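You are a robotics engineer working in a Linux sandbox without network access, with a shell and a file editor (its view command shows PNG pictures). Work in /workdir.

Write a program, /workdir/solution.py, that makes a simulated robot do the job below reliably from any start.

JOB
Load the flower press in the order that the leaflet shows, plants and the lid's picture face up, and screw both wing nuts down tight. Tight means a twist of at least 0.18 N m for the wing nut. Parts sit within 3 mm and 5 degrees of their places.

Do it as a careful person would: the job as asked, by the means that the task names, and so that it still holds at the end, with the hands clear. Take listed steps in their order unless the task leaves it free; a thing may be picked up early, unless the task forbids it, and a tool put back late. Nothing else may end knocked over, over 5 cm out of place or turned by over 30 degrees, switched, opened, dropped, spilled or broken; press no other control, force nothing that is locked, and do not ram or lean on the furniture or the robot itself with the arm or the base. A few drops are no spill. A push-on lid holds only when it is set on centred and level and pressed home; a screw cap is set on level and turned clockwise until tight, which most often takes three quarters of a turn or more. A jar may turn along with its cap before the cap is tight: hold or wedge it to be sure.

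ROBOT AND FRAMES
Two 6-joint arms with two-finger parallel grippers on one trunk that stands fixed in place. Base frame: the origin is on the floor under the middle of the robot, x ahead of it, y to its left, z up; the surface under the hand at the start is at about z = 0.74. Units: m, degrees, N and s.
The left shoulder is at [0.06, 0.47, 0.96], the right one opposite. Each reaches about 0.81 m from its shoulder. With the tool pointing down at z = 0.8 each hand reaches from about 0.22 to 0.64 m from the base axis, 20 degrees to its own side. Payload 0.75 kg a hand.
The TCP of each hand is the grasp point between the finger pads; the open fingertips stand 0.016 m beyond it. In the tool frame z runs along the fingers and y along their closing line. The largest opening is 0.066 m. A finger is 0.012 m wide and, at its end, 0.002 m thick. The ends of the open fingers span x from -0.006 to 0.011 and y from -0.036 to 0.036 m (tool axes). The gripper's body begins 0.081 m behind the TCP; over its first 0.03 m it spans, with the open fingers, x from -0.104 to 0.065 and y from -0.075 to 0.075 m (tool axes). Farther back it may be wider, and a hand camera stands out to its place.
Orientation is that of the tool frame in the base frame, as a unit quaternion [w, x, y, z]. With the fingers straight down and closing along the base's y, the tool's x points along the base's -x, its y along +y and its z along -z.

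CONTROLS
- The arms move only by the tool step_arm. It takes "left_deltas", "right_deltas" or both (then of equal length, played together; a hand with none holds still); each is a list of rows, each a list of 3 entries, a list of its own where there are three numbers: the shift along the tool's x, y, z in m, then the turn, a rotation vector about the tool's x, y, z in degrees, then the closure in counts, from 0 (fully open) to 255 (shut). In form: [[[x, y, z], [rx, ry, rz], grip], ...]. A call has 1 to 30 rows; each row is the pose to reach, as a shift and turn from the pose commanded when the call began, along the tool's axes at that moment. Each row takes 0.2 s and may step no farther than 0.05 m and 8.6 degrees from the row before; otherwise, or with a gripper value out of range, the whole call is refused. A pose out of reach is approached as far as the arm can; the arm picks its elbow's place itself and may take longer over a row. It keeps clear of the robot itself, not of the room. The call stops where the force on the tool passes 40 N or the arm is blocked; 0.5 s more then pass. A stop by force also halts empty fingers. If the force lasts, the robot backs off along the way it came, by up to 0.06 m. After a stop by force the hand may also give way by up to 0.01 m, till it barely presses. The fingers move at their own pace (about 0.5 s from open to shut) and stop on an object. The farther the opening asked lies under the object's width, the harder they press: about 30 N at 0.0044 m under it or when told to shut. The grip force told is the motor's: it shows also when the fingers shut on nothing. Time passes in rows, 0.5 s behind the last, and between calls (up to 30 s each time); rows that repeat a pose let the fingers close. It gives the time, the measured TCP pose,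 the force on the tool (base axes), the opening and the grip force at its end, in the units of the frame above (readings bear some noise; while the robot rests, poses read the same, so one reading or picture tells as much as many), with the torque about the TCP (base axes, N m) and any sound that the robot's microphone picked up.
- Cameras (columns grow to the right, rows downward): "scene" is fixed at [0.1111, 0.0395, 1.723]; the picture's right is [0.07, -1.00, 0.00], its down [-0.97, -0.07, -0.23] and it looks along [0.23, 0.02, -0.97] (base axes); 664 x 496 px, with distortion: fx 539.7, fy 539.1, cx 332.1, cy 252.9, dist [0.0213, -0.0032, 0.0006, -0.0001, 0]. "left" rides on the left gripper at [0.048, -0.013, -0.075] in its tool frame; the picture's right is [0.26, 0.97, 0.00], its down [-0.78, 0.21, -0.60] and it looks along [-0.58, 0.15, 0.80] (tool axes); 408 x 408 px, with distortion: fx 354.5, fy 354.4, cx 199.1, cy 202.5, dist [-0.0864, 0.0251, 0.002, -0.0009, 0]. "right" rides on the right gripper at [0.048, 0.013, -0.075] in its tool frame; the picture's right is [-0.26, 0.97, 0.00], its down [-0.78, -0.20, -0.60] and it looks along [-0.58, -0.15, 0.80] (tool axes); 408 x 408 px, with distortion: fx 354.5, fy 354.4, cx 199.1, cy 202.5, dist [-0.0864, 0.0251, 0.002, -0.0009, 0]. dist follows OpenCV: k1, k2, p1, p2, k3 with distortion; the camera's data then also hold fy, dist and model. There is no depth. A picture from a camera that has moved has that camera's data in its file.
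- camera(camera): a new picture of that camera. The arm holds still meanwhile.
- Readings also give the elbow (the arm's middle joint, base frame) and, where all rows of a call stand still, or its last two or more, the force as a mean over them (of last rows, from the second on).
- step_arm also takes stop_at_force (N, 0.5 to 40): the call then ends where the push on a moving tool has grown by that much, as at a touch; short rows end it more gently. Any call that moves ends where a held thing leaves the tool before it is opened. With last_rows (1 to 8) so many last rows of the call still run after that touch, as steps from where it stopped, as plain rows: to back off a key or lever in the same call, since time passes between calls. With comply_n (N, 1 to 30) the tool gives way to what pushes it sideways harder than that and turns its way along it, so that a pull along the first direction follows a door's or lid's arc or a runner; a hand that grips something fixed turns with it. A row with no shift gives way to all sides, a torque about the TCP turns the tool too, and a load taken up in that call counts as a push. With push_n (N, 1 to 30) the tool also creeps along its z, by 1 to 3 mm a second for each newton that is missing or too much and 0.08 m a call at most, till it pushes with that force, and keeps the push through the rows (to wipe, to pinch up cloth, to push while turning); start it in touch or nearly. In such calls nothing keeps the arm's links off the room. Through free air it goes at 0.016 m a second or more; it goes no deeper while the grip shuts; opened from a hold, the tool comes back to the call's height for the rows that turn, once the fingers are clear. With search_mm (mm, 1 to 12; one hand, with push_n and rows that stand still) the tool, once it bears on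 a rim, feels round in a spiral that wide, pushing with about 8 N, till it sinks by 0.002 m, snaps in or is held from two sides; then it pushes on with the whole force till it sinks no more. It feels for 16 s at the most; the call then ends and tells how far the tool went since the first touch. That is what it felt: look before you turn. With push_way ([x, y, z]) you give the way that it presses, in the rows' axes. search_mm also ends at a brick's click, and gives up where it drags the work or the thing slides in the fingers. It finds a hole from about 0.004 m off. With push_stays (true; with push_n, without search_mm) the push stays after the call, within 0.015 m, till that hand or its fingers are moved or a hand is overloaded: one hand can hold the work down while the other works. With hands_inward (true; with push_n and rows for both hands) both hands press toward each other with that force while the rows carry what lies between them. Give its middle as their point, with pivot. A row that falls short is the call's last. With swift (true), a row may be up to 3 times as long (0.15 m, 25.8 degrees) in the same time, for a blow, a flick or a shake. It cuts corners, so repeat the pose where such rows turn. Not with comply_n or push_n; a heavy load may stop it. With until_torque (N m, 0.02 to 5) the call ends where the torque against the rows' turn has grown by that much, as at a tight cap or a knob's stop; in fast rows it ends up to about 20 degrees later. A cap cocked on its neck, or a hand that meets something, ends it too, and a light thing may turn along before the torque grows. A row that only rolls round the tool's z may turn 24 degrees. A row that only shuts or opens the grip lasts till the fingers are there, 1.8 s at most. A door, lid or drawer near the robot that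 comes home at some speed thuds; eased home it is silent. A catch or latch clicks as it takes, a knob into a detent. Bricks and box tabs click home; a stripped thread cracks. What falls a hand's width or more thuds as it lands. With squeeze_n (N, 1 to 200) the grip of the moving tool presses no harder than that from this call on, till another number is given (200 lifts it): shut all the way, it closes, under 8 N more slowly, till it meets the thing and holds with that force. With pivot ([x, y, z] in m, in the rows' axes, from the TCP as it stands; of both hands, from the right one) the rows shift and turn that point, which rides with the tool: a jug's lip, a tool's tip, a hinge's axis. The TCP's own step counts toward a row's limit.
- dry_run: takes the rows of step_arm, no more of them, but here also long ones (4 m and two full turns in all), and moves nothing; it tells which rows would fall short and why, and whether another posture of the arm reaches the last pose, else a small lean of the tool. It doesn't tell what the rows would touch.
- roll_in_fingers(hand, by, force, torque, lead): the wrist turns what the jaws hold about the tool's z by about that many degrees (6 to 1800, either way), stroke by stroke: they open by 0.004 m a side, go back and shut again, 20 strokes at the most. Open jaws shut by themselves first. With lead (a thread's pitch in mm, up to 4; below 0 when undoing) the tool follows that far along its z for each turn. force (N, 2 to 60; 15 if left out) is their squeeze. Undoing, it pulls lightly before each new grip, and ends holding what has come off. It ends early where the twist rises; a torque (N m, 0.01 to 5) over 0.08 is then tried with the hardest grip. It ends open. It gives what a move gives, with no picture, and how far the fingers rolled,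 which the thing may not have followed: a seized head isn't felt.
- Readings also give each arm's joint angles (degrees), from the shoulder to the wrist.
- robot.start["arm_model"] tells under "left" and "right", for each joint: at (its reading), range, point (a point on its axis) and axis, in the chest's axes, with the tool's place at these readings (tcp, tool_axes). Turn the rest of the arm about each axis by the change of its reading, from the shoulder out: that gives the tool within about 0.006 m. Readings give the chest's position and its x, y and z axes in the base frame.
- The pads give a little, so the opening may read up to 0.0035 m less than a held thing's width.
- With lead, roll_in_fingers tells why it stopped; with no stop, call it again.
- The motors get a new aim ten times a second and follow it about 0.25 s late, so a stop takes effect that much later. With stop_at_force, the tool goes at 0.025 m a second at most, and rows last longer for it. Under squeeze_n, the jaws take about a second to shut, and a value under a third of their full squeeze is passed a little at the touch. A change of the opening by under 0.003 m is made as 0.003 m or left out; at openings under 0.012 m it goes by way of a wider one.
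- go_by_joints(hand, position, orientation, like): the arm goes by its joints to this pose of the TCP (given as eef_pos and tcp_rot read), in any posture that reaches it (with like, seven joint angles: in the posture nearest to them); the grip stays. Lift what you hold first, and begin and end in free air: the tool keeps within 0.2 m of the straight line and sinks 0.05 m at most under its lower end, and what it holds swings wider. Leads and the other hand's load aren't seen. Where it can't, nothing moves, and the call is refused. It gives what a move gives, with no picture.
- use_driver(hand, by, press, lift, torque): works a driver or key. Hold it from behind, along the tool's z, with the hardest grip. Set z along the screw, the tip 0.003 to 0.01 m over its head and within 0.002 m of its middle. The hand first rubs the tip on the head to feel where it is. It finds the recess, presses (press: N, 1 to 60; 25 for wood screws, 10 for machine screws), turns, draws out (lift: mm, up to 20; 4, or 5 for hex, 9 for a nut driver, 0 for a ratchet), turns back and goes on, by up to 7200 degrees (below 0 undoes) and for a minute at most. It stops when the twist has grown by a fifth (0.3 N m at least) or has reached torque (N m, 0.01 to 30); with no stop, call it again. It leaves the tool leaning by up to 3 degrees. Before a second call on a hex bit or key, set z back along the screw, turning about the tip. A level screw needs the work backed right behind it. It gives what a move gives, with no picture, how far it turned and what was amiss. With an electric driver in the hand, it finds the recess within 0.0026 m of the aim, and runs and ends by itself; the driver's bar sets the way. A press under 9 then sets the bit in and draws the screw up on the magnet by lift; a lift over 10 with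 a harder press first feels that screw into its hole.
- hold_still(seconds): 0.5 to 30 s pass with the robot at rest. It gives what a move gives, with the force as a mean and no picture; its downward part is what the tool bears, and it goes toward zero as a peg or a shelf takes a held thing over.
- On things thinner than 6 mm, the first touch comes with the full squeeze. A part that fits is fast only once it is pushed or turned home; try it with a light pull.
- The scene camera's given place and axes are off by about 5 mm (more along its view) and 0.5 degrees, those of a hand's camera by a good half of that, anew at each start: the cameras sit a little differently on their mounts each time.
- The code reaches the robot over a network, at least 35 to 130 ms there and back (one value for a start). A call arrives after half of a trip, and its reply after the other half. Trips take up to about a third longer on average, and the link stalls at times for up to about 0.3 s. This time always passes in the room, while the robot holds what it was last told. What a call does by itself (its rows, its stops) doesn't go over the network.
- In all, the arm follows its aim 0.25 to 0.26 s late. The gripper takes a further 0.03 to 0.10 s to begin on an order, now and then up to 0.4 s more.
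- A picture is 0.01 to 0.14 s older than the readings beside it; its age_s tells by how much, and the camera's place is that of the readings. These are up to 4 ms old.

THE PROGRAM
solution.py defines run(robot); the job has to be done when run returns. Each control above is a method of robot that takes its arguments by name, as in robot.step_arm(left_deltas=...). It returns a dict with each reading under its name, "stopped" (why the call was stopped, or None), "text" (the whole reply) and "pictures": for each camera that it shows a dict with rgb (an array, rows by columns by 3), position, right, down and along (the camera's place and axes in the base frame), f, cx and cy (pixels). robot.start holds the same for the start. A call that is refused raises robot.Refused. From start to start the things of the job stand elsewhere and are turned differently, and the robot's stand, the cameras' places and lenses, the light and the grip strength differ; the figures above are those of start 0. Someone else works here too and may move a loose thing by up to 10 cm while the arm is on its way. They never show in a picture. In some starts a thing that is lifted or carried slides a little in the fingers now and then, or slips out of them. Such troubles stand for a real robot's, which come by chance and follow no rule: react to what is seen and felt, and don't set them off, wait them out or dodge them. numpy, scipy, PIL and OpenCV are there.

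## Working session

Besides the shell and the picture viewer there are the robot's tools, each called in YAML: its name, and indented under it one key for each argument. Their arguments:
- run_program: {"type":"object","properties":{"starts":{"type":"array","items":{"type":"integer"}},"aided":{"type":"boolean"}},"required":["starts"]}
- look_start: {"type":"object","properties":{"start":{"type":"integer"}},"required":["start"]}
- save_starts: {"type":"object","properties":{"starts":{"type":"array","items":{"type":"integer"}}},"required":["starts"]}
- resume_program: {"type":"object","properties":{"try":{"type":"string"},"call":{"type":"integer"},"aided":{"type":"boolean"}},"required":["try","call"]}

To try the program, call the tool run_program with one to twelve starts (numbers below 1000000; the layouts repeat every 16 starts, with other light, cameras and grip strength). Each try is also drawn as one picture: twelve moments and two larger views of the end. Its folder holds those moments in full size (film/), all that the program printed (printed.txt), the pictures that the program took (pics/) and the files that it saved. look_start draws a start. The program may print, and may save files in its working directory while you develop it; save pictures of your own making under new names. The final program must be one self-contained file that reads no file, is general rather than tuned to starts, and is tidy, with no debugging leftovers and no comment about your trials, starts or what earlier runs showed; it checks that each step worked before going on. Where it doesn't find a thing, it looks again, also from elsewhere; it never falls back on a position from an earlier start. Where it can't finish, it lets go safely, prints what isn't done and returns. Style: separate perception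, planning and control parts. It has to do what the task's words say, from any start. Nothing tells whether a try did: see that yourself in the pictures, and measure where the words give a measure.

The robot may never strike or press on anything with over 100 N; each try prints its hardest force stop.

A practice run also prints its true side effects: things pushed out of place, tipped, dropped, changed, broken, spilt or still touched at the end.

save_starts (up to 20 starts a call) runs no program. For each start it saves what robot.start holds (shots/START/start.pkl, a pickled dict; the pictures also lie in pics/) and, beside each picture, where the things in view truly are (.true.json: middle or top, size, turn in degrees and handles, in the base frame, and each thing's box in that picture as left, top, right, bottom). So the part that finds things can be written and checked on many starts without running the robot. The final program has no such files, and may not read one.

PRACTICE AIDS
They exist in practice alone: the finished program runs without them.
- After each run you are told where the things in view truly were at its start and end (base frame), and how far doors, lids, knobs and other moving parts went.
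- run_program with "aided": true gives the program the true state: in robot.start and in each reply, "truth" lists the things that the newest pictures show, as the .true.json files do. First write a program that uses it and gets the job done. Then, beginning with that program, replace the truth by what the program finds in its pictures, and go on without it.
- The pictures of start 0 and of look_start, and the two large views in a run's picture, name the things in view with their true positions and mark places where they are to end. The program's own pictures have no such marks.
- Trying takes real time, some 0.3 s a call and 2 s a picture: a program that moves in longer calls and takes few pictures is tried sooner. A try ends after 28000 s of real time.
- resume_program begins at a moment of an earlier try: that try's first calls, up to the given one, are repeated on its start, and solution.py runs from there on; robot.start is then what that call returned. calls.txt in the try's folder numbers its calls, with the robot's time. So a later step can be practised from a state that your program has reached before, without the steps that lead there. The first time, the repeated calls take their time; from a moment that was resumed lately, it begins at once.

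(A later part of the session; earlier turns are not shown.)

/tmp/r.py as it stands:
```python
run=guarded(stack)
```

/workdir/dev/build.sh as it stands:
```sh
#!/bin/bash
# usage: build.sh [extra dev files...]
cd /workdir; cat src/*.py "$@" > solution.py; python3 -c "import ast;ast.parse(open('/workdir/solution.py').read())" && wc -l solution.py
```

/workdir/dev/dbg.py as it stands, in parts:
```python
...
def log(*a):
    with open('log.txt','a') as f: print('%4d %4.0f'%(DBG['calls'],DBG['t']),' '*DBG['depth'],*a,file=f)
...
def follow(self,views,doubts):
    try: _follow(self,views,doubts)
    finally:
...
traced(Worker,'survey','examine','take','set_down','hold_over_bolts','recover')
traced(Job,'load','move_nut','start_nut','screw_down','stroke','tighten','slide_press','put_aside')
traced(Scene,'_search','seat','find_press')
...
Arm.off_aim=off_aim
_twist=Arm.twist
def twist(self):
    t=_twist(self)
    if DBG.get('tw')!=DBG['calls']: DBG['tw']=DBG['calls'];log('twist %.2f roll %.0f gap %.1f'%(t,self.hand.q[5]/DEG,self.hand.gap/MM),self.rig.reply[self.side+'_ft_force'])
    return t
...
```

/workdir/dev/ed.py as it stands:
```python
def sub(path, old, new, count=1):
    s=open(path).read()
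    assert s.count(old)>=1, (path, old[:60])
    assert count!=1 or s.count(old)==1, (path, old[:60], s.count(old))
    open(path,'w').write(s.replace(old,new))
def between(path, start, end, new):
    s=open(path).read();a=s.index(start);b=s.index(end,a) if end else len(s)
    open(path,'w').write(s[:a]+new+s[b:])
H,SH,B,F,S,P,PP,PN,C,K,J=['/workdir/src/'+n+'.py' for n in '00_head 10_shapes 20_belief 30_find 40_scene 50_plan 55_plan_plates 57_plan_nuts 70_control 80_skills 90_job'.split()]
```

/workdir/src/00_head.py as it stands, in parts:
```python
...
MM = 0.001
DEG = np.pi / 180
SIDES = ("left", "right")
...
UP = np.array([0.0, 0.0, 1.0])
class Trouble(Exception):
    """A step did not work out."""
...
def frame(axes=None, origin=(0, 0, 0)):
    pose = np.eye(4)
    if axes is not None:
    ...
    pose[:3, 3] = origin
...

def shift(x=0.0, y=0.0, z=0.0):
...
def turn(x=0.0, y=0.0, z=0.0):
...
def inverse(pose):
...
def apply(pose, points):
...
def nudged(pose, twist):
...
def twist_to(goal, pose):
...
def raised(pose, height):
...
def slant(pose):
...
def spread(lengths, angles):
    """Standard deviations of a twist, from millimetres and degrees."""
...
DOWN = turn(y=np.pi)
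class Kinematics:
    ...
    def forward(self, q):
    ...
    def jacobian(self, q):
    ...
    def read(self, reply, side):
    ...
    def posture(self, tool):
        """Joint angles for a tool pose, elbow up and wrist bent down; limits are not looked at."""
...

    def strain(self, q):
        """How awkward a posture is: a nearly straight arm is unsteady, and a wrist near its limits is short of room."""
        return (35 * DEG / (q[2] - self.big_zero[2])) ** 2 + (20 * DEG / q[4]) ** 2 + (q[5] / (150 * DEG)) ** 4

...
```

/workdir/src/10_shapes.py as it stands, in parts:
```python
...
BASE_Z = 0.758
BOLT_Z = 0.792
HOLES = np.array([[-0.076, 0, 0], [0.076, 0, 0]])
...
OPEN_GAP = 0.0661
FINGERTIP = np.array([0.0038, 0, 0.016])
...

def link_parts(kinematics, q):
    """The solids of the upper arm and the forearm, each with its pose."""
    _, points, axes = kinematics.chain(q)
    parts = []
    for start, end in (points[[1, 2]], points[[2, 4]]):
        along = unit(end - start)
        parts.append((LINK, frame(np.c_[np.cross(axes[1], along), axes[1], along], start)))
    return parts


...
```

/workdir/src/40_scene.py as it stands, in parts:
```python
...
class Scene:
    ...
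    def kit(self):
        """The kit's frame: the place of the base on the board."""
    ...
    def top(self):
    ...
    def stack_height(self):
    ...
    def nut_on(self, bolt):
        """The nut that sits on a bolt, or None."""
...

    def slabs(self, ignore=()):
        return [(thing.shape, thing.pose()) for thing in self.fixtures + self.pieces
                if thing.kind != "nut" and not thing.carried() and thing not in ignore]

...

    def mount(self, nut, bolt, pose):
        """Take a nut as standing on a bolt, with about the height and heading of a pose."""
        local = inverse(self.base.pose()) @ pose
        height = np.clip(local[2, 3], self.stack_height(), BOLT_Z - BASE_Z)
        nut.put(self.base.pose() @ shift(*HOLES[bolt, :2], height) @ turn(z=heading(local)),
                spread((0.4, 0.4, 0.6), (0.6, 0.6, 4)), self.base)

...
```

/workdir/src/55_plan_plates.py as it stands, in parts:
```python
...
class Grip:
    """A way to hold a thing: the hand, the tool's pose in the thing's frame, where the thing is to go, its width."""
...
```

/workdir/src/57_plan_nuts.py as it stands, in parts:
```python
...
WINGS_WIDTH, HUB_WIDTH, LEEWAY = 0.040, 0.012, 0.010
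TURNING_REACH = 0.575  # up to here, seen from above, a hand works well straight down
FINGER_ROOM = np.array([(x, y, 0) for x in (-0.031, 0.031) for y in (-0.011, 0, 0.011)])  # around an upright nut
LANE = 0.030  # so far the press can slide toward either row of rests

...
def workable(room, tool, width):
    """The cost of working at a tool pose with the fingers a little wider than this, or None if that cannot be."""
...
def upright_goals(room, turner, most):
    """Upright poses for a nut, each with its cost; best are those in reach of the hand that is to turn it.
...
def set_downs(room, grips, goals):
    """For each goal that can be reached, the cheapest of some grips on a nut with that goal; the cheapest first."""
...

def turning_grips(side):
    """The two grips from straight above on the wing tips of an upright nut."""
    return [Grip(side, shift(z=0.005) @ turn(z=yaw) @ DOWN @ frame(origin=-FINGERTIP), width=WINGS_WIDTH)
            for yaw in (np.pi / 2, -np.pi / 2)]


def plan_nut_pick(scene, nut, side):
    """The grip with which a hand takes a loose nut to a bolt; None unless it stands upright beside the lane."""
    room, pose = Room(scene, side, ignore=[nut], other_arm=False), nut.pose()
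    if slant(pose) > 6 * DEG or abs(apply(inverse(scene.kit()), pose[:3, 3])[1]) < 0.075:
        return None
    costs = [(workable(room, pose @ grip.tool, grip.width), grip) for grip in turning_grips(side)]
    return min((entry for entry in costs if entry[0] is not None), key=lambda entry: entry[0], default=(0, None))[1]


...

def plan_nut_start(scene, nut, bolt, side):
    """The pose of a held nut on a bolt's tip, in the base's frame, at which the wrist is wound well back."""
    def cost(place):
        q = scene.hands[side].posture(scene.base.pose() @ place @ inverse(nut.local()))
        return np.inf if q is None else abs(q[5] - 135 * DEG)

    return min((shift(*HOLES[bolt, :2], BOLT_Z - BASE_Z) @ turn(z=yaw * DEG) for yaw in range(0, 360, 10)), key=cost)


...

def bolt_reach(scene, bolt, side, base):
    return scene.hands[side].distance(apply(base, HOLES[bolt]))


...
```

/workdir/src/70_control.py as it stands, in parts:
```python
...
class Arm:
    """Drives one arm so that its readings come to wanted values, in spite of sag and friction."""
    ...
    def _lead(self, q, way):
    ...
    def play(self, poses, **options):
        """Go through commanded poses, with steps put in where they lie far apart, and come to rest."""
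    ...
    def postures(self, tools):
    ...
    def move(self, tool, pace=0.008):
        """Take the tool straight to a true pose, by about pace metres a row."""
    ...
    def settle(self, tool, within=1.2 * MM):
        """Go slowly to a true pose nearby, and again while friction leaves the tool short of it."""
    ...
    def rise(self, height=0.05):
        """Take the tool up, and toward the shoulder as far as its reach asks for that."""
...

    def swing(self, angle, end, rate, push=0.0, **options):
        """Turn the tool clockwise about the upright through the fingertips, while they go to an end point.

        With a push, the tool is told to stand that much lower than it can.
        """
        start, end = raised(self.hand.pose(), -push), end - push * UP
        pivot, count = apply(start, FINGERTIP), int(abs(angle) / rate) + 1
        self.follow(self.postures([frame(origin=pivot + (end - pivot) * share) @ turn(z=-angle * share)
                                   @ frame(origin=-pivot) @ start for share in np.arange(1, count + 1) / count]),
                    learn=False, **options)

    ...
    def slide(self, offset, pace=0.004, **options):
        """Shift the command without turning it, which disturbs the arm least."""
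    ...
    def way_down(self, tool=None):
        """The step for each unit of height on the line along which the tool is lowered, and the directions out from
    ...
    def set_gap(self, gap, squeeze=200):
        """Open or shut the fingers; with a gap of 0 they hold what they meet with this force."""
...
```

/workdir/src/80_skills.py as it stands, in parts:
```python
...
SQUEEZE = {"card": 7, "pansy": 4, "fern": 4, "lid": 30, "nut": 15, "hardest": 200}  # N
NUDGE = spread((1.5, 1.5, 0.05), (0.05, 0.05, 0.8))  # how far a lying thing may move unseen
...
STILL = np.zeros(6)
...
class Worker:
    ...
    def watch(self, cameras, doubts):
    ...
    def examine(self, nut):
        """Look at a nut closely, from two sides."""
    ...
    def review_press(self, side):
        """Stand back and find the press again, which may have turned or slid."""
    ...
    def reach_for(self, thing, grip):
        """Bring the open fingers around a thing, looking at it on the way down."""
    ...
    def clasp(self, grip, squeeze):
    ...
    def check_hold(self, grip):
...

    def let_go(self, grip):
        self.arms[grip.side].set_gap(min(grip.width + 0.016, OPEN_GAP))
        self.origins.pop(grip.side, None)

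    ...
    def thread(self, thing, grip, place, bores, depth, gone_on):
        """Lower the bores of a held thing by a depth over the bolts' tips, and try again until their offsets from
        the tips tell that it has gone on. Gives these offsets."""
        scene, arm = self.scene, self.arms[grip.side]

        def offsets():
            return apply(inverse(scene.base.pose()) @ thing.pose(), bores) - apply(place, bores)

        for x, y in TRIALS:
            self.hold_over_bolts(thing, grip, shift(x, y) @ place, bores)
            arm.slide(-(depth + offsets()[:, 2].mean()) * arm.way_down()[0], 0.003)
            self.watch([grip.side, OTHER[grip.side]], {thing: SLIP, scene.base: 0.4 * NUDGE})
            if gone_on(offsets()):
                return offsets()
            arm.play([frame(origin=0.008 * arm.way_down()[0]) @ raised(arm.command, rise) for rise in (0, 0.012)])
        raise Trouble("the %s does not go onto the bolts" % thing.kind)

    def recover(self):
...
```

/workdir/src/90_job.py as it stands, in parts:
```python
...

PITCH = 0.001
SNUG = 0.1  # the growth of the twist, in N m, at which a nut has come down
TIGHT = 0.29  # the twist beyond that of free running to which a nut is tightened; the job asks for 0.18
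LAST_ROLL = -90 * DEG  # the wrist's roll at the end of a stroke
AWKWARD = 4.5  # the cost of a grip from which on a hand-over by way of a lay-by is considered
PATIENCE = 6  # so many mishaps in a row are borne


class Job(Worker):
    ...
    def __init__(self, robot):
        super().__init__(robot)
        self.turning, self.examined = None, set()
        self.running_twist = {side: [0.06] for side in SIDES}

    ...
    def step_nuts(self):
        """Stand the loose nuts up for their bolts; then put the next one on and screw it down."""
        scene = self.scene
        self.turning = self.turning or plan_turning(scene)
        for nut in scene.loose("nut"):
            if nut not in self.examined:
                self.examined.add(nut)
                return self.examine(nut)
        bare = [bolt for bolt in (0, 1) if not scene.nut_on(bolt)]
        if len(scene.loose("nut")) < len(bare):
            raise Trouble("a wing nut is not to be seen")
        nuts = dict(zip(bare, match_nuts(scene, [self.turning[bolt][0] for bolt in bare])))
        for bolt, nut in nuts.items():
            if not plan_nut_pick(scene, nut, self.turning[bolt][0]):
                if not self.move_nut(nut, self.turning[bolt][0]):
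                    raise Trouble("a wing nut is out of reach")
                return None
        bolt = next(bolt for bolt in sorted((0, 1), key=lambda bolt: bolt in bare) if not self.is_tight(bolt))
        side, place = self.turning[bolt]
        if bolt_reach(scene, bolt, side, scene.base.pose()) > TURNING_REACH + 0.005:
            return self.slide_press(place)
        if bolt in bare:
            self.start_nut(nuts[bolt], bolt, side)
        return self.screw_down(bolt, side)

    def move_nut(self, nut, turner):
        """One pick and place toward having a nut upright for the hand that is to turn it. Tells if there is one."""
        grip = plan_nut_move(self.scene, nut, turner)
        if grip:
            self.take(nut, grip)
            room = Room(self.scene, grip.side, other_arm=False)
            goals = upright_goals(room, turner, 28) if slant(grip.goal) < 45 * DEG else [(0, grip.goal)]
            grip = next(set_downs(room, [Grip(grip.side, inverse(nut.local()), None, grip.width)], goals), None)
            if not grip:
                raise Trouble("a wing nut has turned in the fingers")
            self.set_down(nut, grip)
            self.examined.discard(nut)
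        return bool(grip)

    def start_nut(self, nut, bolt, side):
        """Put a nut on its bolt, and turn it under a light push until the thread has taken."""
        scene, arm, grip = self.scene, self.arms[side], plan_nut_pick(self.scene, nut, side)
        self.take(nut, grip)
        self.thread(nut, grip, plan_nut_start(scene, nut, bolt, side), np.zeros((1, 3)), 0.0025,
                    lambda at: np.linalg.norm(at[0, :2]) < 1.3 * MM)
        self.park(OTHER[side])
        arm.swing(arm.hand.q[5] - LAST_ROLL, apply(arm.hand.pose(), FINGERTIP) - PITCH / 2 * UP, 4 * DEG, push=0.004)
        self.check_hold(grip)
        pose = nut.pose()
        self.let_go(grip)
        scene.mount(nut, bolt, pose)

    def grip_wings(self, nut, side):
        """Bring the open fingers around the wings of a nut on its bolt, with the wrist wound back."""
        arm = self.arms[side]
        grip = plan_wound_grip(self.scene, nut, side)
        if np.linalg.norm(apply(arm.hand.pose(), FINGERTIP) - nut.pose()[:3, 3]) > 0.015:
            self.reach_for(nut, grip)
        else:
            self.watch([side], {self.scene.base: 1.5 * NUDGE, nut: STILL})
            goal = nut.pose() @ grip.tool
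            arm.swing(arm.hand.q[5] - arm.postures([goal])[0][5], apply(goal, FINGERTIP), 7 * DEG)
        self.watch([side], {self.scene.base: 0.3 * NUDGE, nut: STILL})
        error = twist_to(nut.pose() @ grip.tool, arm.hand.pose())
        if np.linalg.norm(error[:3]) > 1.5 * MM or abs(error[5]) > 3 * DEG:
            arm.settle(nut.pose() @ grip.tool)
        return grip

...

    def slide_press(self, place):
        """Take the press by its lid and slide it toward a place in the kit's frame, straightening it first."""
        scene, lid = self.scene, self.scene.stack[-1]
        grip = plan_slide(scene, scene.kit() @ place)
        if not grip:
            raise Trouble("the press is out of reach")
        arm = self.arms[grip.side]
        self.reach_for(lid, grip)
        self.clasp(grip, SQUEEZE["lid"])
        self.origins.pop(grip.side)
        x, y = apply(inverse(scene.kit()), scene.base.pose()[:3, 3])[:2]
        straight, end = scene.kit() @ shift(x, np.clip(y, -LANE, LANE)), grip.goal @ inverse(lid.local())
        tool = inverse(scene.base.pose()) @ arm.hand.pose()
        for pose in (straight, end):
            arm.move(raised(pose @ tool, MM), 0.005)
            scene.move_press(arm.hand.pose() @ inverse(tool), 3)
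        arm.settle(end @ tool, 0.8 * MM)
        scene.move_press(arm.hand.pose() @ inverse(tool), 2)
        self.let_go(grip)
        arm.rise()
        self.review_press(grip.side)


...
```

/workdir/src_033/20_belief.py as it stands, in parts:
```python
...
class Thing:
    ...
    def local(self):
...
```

```bash
cd /workdir; cp -r src /tmp/src_before_hub; cat > /tmp/e1.py <<'EOF'
exec(open('/workdir/dev/ed.py').read())
sub(H,'''    def strain(self, q):''','''    def wind(self, q):
        """How far the wrist is wound back for a clockwise turn of a tool that points down."""
        return -np.sign(self.axes[5] @ self.tool[:3, 2]) * q[5]

    def strain(self, q):''')
sub(SH,'''def link_parts(''','''def turned(tool, angle):
    """A tool pose turned clockwise about the upright through the fingertips."""
    pivot = frame(origin=apply(tool, FINGERTIP))
    return pivot @ turn(z=-angle) @ inverse(pivot) @ tool


def link_parts(''')
between(C,'    def swing(','    def twist(','''    def wind(self):
        return self.kinematics.wind(self.hand.q)

    def swing(self, end, rate, sink=0.0):
        """Roll the tool about the upright through the fingertips to a true pose, told to stand lower by sink."""
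        start = self.hand.pose()
        angle = self.wind() - self.kinematics.wind(self.postures([end])[0])
        step, count = twist_to(turned(end, -angle), start), int(abs(angle) / rate) + 1
        self.follow(self.postures([raised(turned(nudged(start, step * share), angle * share), -sink)
                                   for share in np.arange(1, count + 1) / count]), learn=False)

    def bear_down(self, tools, force):
        """Go through true poses at which the tool stands on something, while the soft joints push it straight down."""
        poses = []
        for q in self.postures(tools):
            way = np.r_[np.zeros(5), np.clip((q[5] - self.hand.q[5]) / DEG, -1, 1)]
            poses.append(self.kinematics.forward(q + self._lead(q, way) + self.SAG * force * self.kinematics.jacobian(q)[2]))
        self.play(poses + poses[-1:])

''')
between(PN,'def turning_grips(','def plan_nut_pick(','''def upright_grips(side, height, yaw, width):
    """The two grips from straight above on an upright nut, with the fingertips at a height over its foot."""
    return [Grip(side, shift(z=height) @ turn(z=yaw + half_turn) @ DOWN @ frame(origin=-FINGERTIP), width=width)
            for half_turn in (0, np.pi)]


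''')
sub(PN,'''    costs = [(workable(room, pose @ grip.tool, grip.width), grip) for grip in turning_grips(side)]''',
'''    costs = [(workable(room, pose @ grip.tool, grip.width), grip)
             for grip in upright_grips(side, 0.005, np.pi / 2, WINGS_WIDTH)]''')
between(PN,'def plan_nut_start(','def bolt_reach(','''def wind_at(hand, tool):
    q = hand.posture(tool)
    return -np.inf if q is None else hand.kinematics.wind(q)


def plan_nut_start(scene, nut, bolt, side):
    """The pose of a held nut on a bolt's tip, in the base's frame, at which the wrist is wound well back."""
    def cost(place):
        return abs(wind_at(scene.hands[side], scene.base.pose() @ place @ inverse(nut.local())) - 135 * DEG)

    return min((shift(*HOLES[bolt, :2], BOLT_Z - BASE_Z) @ turn(z=yaw * DEG) for yaw in range(0, 360, 10)), key=cost)


def plan_wound_grip(scene, nut, side):
    """The grip on the hub of a nut on its bolt that leaves the longer stroke, with the fingertips just over the lid.

    Shut there, the fingers lie against the wings when they turn, and cannot slip round.
    """
    grips = upright_grips(side, LID_CLEARANCE - scene.play_under(nut), 0, HUB_WIDTH + 0.004)
    return max(grips, key=lambda grip: wind_at(scene.hands[side], nut.pose() @ grip.tool))


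''')
sub(PN,'''LANE = 0.030''','''LID_CLEARANCE = 0.0045  # so high over the lid the fingertips swing round a nut
LANE = 0.030''')
sub(S,'''    def slabs(self, ignore=()):''','''    def play_under(self, nut):
        """How high over the stack a nut stands on its bolt."""
        return nut.local()[2, 3] - self.stack_height()

    def slabs(self, ignore=()):''')
sub(S,'''    def mount(self, nut, bolt, pose):
        """Take a nut as standing on a bolt, with about the height and heading of a pose."""''','''    def mount(self, nut, bolt, pose):
        """Take a nut as standing on a bolt, with about the height and heading of a pose."""''')
sub(S,"spread((0.4, 0.4, 0.6), (0.6, 0.6, 4)), self.base)","spread((0.4, 0.4, 0.4), (0.6, 0.6, 6)), self.base)")
sub(K,'''            arm.slide(-(depth + offsets()[:, 2].mean()) * arm.way_down()[0], 0.003)
''','''            origin = self.origins.pop(grip.side)  # what may be on the bolts is let go there after a mishap
            arm.slide(-(depth + offsets()[:, 2].mean()) * arm.way_down()[0], 0.003)
''')
sub(K,'''for rise in (0, 0.012)])
''','''for rise in (0, 0.012)])
            self.origins[grip.side] = origin
''')
between(J,'PITCH = 0.001','AWKWARD','''PITCH = 0.001
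SNUG = 0.12  # the twist beyond that of free running, in N m, at which a nut has come down
TIGHT = 0.26  # and that to which it is tightened; the job asks for 0.18
PUSHES = np.arange(18, 37, 3)  # N, on the lid, so that the light press does not turn along; the first one mostly does
WING_SLACK = 25 * DEG  # the fingers turn so far on the hub before they meet the wings
LAST_WIND = -90 * DEG  # where a stroke ends
''')
sub(J,"{side: [0.06] for side in SIDES}","{side: [0.09] for side in SIDES}")
sub(J,'''            grip = next(set_downs(room, [Grip(grip.side, inverse(nut.local()), None, grip.width)], goals), None)''',
'''            grip = next(set_downs(room, [Grip(grip.side, inverse(nut.local()), None, grip.width)], goals), None)''')
sub(J,'''            goals = upright_goals(room, turner, 28) if slant(grip.goal) < 45 * DEG else [(0, grip.goal)]
''','''            goals = upright_goals(room, turner, 28) if slant(grip.goal) < 45 * DEG else [(0, grip.goal)]
            goals = [(cost + fall / MM, raised(goal, fall)) for cost, goal in goals for fall in (0, 1.5 * MM, 4 * MM)]
''')
sub(J,"np.linalg.norm(at[0, :2]) < 1.3 * MM)","np.linalg.norm(at[0, :2]) < 2 * MM)")
sub(J,'''        arm.swing(arm.hand.q[5] - LAST_ROLL, apply(arm.hand.pose(), FINGERTIP) - PITCH / 2 * UP, 4 * DEG, push=0.004)
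''','''        arm.swing(raised(turned(arm.hand.pose(), arm.wind() - LAST_WIND), -PITCH / 2), 4 * DEG, sink=0.004)
''')
between(J,'    def grip_wings(','    def slide_press(','''    def grip_hub(self, nut, side):
        """Shut the fingers on the hub of a nut on its bolt, with their tips on the lid and the wrist wound back."""
        scene, arm = self.scene, self.arms[side]
        if np.linalg.norm(apply(arm.hand.pose(), FINGERTIP) - nut.pose()[:3, 3]) > 0.015:
            grip = plan_wound_grip(scene, nut, side)
            self.reach_for(nut, grip)
        else:
            self.watch([side, "scene"], {scene.base: 1.5 * NUDGE, nut: STILL})
            grip = plan_wound_grip(scene, nut, side)
            arm.swing(nut.pose() @ grip.tool, 7 * DEG)
            self.watch([side], {scene.base: 0.3 * NUDGE, nut: STILL})
            arm.set_gap(grip.width + LEEWAY)
        arm.settle(raised(nut.pose() @ grip.tool, MM - LID_CLEARANCE), 1.5 * MM)
        self.clasp(grip, SQUEEZE["hardest"])
        return grip

    def screw_down(self, bolt, side):
        """Turn a nut down stroke by stroke, until it is tight or the press has strayed from under the hand."""
        scene, arm, nut = self.scene, self.arms[side], self.scene.nut_on(bolt)
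        for _ in range(24):
            grip = self.grip_hub(nut, side)
            in_hand, height = inverse(arm.hand.pose()) @ nut.pose(), nut.pose()[2, 3]
            tight = self.stroke(side, 4 if scene.play_under(nut) > 2.5 * MM else 1)
            self.check_hold(grip)
            pose = arm.hand.pose() @ in_hand @ turn(z=WING_SLACK)
            pose[2, 3] = height - PITCH / 2
            self.let_go(grip, WINGS_WIDTH)
            scene.mount(nut, bolt, pose)
            if tight or self.strayed(bolt):
                break
            arm.move(raised(arm.hand.pose(), LID_CLEARANCE), 0.003)
        else:
            raise Trouble("the nut does not get tight")
        arm.rise()
        arm.set_gap(OPEN_GAP)
        self.review_press(side)
        scene.mount(nut, bolt, pose)
        if tight:
            if scene.play_under(nut) > 2 * MM:
                self.examine(nut)
            if nut.holder is not scene.base or scene.play_under(nut) > 3 * MM:
                raise Trouble("the nut binds before it is down")
            scene.tight.append(nut)

    def stroke(self, side, stride):
        """Turn the held nut as far as the wrist goes, feeling the twist after each stride of some steps.

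        Once it resists, go on by small steps under a growing push. Tells whether it is tight.
        """
        arm, running = self.arms[side], self.running_twist[side]
        tool = arm.hand.pose()
        tool = raised(tool, self.scene.top().pose()[2, 3] - apply(tool, FINGERTIP)[2])
        twists, snug = [0.0, 0.0], 0
        arm.bear_down([tool], PUSHES[0])
        while np.mean(twists[-2:]) < TIGHT and snug < 12 and arm.wind() > LAST_WIND - 40 * DEG * bool(snug):
            steps = np.array([2 * DEG]) if snug else 7 * DEG * np.arange(1, stride + 1)
            push = PUSHES[min(snug, len(PUSHES) - 1)]
            arm.bear_down([turned(tool, angle) for angle in steps], push)
            tool = turned(tool, steps[-1])
            twists.append(arm.twist() - np.median(running) * push / PUSHES[0])
            snug = snug + 1 if twists[-1] > SNUG else 0
            running += [arm.twist()] * (not snug)
        arm.bear_down([tool], 0)
        return np.mean(twists[-2:]) >= TIGHT

''')
sub(K,'''    def let_go(self, grip):
        self.arms[grip.side].set_gap(min(grip.width + 0.016, OPEN_GAP))''','''    def let_go(self, grip, width=None):
        self.arms[grip.side].set_gap(min((width or grip.width) + 0.016, OPEN_GAP))''')
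sub(J,'''        if bolt_reach(scene, bolt, side, scene.base.pose()) > TURNING_REACH + 0.005:
            return self.slide_press(place)
''','''        if self.strayed(bolt):
            return self.slide_press(place)
''')
sub(J,'''    def move_nut(''','''    def strayed(self, bolt):
        """Whether the press stands too far from the hand that turns a bolt's nut, or too much askew in its lane."""
        scene, (side, place) = self.scene, self.turning[bolt]
        reaches = [bolt_reach(scene, bolt, side, pose) for pose in (scene.base.pose(), scene.kit() @ place)]
        ends = apply(inverse(scene.kit()) @ scene.base.pose(), HOLES)
        return reaches[0] > max(TURNING_REACH, reaches[1]) + 0.008 or np.abs(ends[:, 1]).max() > LANE + 0.008

    def move_nut(''')
EOF
python3 /tmp/e1.py; sed -i "s/'stroke','tighten','slide_press'/'stroke','slide_press'/" dev/dbg.py; grep -n "turning_grips\|LAST_ROLL\|\.roll(\|tighten(" src/*.py; cat dev/r.py; grep -n "SLIDE_PRESS\|SURVEY" runs/040_start24/log.txt
```

```text
src/10_shapes.py:178:            runs = np.roll(loop, -1, 0) - loop
src/20_belief.py:205:        peaks = (strength > np.roll(strength, 1, 1)) & (strength >= np.roll(strength, -1, 1)) & (strength > 5)
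resume_from('/workdir/runs/029_start6/s0500.pkl')
1:   0    0  SURVEY
65:  71  195  SURVEY
97: 119  328  SURVEY
276: 328  756  SURVEY
529: 681 1591  SURVEY
607: 774 1797  SURVEY
824:1005 2339  SLIDE_PRESS [0. 0. 0.]
```

```bash
cd /workdir; cat > /tmp/e2.py <<'EOF'
exec(open('/workdir/dev/ed.py').read())
between(J,"        twists, snug = [0.0, 0.0], 0","    def slide_press(",'''        snug, tight = [], False
        arm.bear_down([tool], PUSHES[0])
        while not tight and len(snug) < 10 and (snug or arm.wind() > LAST_WIND):
            steps = [2 * DEG] if snug else 7 * DEG * np.arange(1, stride + 1)
            push = PUSHES[min(len(snug), len(PUSHES) - 1)]
            arm.bear_down([turned(tool, angle) for angle in steps], push)
            tool, twist = turned(tool, steps[-1]), arm.twist() - np.median(running) * push / PUSHES[0]
            snug = snug + [twist] if twist > SNUG else []
            running += [] if snug else [arm.twist()]
            tight = len(snug) > 1 and np.mean(snug[-2:]) > TIGHT
        arm.bear_down([tool], 0)
        return tight

''')
sub('/workdir/dev/dbg.py','''log('twist %.2f roll %.0f gap %.1f'%(t,self.hand.q[5]/DEG,self.hand.gap/MM),self.rig.reply[self.side+'_ft_force'])''',
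'''log('twist %.2f wind %.0f gap %.1f z%.1f'%(t,self.wind()/DEG,self.hand.gap/MM,apply(self.hand.pose(),FINGERTIP)[2]/MM),self.rig.reply[self.side+'_ft_force'],TT(self.rig.reply))''')
sub('/workdir/dev/dbg.py','''_twist=Arm.twist''','''def TT(r):
    t=r.get('truth');t=(t['things'] if isinstance(t,dict) else t) or []
    return ' | '.join('%s %s y%.0f'%(x['name'][-4:],(np.array(x['centre'])*1000).round().astype(int),x['yaw']) for x in t if x['name']=='flower press base' or (x['name']=='wing nut' and x['centre'][2]>.78))
_twist=Arm.twist''')
EOF
python3 /tmp/e2.py; echo "resume_from('/workdir/runs/040_start24/s0717.pkl')" > dev/r.py; dev/build.sh dev/dbg.py dev/r.py
```

```text
2713 solution.py
```

resume_program:
  try: "040_start24"
  call: 717
  aided: true

```text
start 24: the program ran to its end; ended at 3198 s after 797 calls; force stops 0; side effects: none; picture: runs/042_start24/film.png
truly, at the start (base frame, m): flower press base middle [0.501, 0.112, 0.769], turned -90.0 degrees; corrugated card middle [0.327, 0.229, 0.757], turned -89.0 degrees; pansy blotter middle [0.325, -0.002, 0.765], turned -91.0 degrees; corrugated card middle [0.415, 0.228, 0.757], turned -92.0 degrees; fern blotter middle [0.414, -0.003, 0.765], turned -89.0 degrees; corrugated card middle [0.587, 0.227, 0.757], turned -89.0 degrees; flower press lid middle [0.372, -0.108, 0.756], turned 29.0 degrees; wing nut middle [0.473, 0.252, 0.753], turned 78.0 degrees; wing nut middle [0.509, -0.127, 0.747], turned -146.0 degrees; flower press board middle [0.451, 0.113, 0.747], turned -90.0 degrees
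truly, at the end (base frame, m): flower press base middle [0.502, 0.113, 0.769], turned -90.0 degrees; corrugated card middle [0.503, 0.112, 0.766], turned -90.0 degrees; pansy blotter middle [0.503, 0.112, 0.763], turned -90.0 degrees; corrugated card middle [0.502, 0.112, 0.76], turned -90.0 degrees; fern blotter middle [0.503, 0.112, 0.769], turned -90.0 degrees; corrugated card middle [0.503, 0.112, 0.772], turned -90.0 degrees; flower press lid middle [0.503, 0.112, 0.78], turned 90.0 degrees; wing nut middle [0.502, 0.189, 0.796], turned -121.0 degrees; wing nut middle [0.502, 0.037, 0.796], turned -175.0 degrees
Trying again, as the base is not where it was
Trying again, as the base is not where it was
Trying again, as the base is not where it was
Trying again, as the base is not where it was
Trying again, as the base is not where it was
The press is loaded and both wing nuts are tight.
calls 1514 robot s 3198 real s 2958 cpu 189
```

```bash
cd /workdir; grep -v " pic \|  aim \| twist " runs/042_start24/log.txt | cut -c1-175 | head -150
```

```text
 717    0  SCREW_DOWN 0 left
 722 1717      vs base[-2  1  0] y1 t0/0
 724 1720      vs base[-2  1  0] y1 t0/0
 733 1730    STROKE left 1
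 763 1766    -> True
 770 1782    FIND_PRESS 
 770 1782    -> True
 770 1782  SLIDE_PRESS [-50. -30.   0.]
 775 1794      vs base[-1  1  0] y1 t0/0
 777 1797      vs base[-1  1  0] y1 t0/0
 791 1817    FIND_PRESS 
 791 1817    -> True
 791 1817  START_NUT nut@[367 120 746] t0 1 left
 791 1817    TAKE nut@[367 120 746] t0 grip(left w40 lean0 x0 c0.0)
 796 1828        vs nut[-1 -1  0] y1 t0/0
 798 1830        vs nut[-1 -1  0] y1 t0/0
 806 1839        vs nut[-1 -1  0] y1 t1/0
 806 1839    HOLD_OVER_BOLTS nut@[365 120 791] t1 grip(left w40 lean0 x0 c0.0) [76.  0. 34.] 
 812 1856        vs base[-2  1  0] y1 t0/0 nut[0 1 0] y2 t2/1
 819 1869        vs nut[ 0  1 -1] y2 t1/3
 819 1869      miss [ 0.1 -0.1 -0.2] 0.24
 822 1872      vs nut[ 0  1 -1] y1 t1/1 base[-2  2  0] y1 t0/1
 822 1872    AT [ 0.4 -0.4 -1.3] True
 828 1895  SCREW_DOWN 1 left
 830 1895      vs base[-2  0  0] y1 t0/0 nut[ 0  0 -1] y1 t0/0
 832 1900      vs base[1 0 0] y-1 t0/0 nut[ 0  0 -1] y0 t0/0
 835 1904    STROKE left 4
 841 1914    -> False
 845 1916    _SEARCH base@[469 172 758] t0 [471.8 171.8 758. ] 
 845 1916      FIND_PRESS 
 845 1916      -> False
 845 1916    -> False
 845 1916      vs base[ 1 -7  0] y-0 t0/0 nut[ 0 -7 -2] y25 t0/0
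 845 1916    !! the base is not where it was
 845 1916  PRINT Trying again, as the base is not where it was
 845 1916  RECOVER
 851 1929  SURVEY
 874 1999    FIND_PRESS 
 874 1999    -> True
 874 1999  => base@[467 180 758] t0 nut@[462 256 786] t0 nut@[472 103 790] t1
 874 1999    vs nut[-2  1  0] y73 t0/0 nut[ 0  1 -1] y-1 t1/0
 874 1999  EXAMINE nut@[472 103 790] t1
 880 2029  => nut@[472 103 791] t0
 880 2029    vs nut[-1  1  0] y0 t0/0
 880 2029  SLIDE_PRESS [-50. -30.   0.]
 885 2040      vs base[-1  1  0] y1 t0/0
 887 2043      vs base[-1  1  0] y1 t0/0
 901 2062    FIND_PRESS 
 901 2062    -> True
 901 2062  SCREW_DOWN 1 left
 906 2074      vs base[-1  1  0] y1 t0/0
 908 2076      vs base[-1  1  0] y1 t0/0
 917 2086    STROKE left 4
 925 2099    -> False
 929 2102    _SEARCH base@[469 175 758] t0 [470.  172.3 758. ] 
 929 2102      FIND_PRESS 
 929 2102      -> True
 929 2102    -> True
 929 2102    _SEARCH nut@[470  99 790] t0 [470.1  98.8 790.4] 
 929 2102    -> True
 929 2102      vs base[-2  2  0] y1 t0/0 nut[ 0  0 -1] y1 t2/0
 932 2112      vs base[-1  3  0] y1 t0/0 nut[-1  1 -1] y0 t2/0
 936 2117    STROKE left 4
 945 2132    -> False
 949 2135    _SEARCH base@[468 174 758] t0 [469.2 175.5 758. ] 
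 949 2135      FIND_PRESS 
 949 2135      -> True
 949 2135    -> True
 949 2135    _SEARCH nut@[469 100 789] t0 [469.6 100.5 788.9] 
 949 2135    -> True
 949 2135      vs base[0 3 0] y1 t0/0 nut[ 0  1 -1] y1 t1/0
 952 2146      vs base[0 4 0] y1 t0/0 nut[ 0  1 -1] y1 t1/0
 955 2150    STROKE left 4
 963 2163    -> False
 967 2166    _SEARCH base@[469 176 758] t0 [469.1 177.1 758. ] 
 967 2166      FIND_PRESS 
 967 2166      -> False
 967 2166    -> False
 967 2166      vs base[-1  1  0] y1 t0/0 nut[ 0  1 -1] y25 t0/0
 967 2166    !! the base is not where it was
 967 2166  PRINT Trying again, as the base is not where it was
 967 2166  RECOVER
 973 2178  SURVEY
 997 2248    FIND_PRESS 
 997 2248    -> True
 997 2248  => base@[468 175 758] t0 nut@[469 251 786] t0 nut@[469  97 789] t7
 997 2248    vs nut[-2  1  0] y27 t0/0 nut[0 0 0] y3 t7/0
 997 2248  EXAMINE nut@[469  97 789] t7
1003 2277  => nut@[468  99 788] t1
1003 2277    vs nut[-1  1 -1] y1 t1/0
1003 2277  SCREW_DOWN 1 left
1009 2295      vs base[-1  1  0] y1 t0/0
1011 2298      vs base[-2  1  0] y1 t0/0
1016 2304    STROKE left 1
1042 2335    -> False
1046 2338    _SEARCH base@[467 174 758] t0 [467.7 175.  758. ] 
1046 2338      FIND_PRESS 
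1046 2338      -> False
1046 2338    -> False
1046 2338      vs base[-10  12   0] y-3 t0/0 nut[-13  12  -1] y21 t0/0
1046 2338    !! the base is not where it was
1046 2338  PRINT Trying again, as the base is not where it was
1046 2338  RECOVER
1052 2350  SURVEY
1076 2419    FIND_PRESS 
1076 2419    -> True
1076 2419  => base@[476 163 758] t0 nut@[472 239 786] t0 nut@[482  85 788] t6
1076 2419    vs nut[0 2 0] y26 t0/0 nut[ 2  0 -1] y-0 t6/0
1076 2419  EXAMINE nut@[482  85 788] t6
1082 2453  => nut@[480  87 787] t0
1082 2453    vs nut[ 1  1 -2] y1 t0/0
1082 2453  SCREW_DOWN 1 left
1088 2472      vs base[0 2 0] y0 t0/0
1090 2474      vs base[0 2 0] y0 t0/0
1096 2481    STROKE left 1
1125 2516    -> False
1129 2518    _SEARCH base@[476 163 758] t0 [475.9 163.1 758. ] 
1129 2518      FIND_PRESS 
1129 2518      -> False
1129 2518    -> False
1129 2518      vs base[1 0 0] y0 t0/0 nut[ 1  0 -1] y27 t0/0
1129 2518    !! the base is not where it was
1129 2518  PRINT Trying again, as the base is not where it was
1129 2518  RECOVER
1135 2530  SURVEY
1158 2601    FIND_PRESS 
1158 2601    -> True
1158 2601  => base@[476 165 758] t0 nut@[473 241 786] t0 nut@[480  87 788] t6
1158 2601    vs nut[-1  1  0] y25 t0/0 nut[1 0 0] y-1 t6/0
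1158 2601  EXAMINE nut@[480  87 788] t6
1164 2628  => nut@[479  89 788] t0
1164 2628    vs nut[1 2 0] y1 t0/0
1164 2628  SCREW_DOWN 1 left
1170 2646      vs base[0 0 0] y1 t0/0
1172 2648      vs base[0 0 0] y1 t0/0
1177 2654    STROKE left 1
1204 2687    -> False
1208 2690    _SEARCH base@[473 164 758] t0 [475.3 163.9 758. ] 
1208 2690      FIND_PRESS 
1208 2690      -> False
1208 2690    -> False
1208 2690      vs base[-10  13   0] y-3 t0/0 nut[-14  13  -1] y21 t0/0
1208 2690    !! the base is not where it was
1208 2690  PRINT Trying again, as the base is not where it was
1208 2690  RECOVER
1214 2702  SURVEY
1237 2770    FIND_PRESS 
1237 2770    -> True
1237 2770  => base@[483 152 758] t0 nut@[476 228 786] t0 nut@[492  75 788] t2
1237 2770    vs nut[0 1 0] y25 t0/0 nut[1 0 0] y-0 t2/0
```

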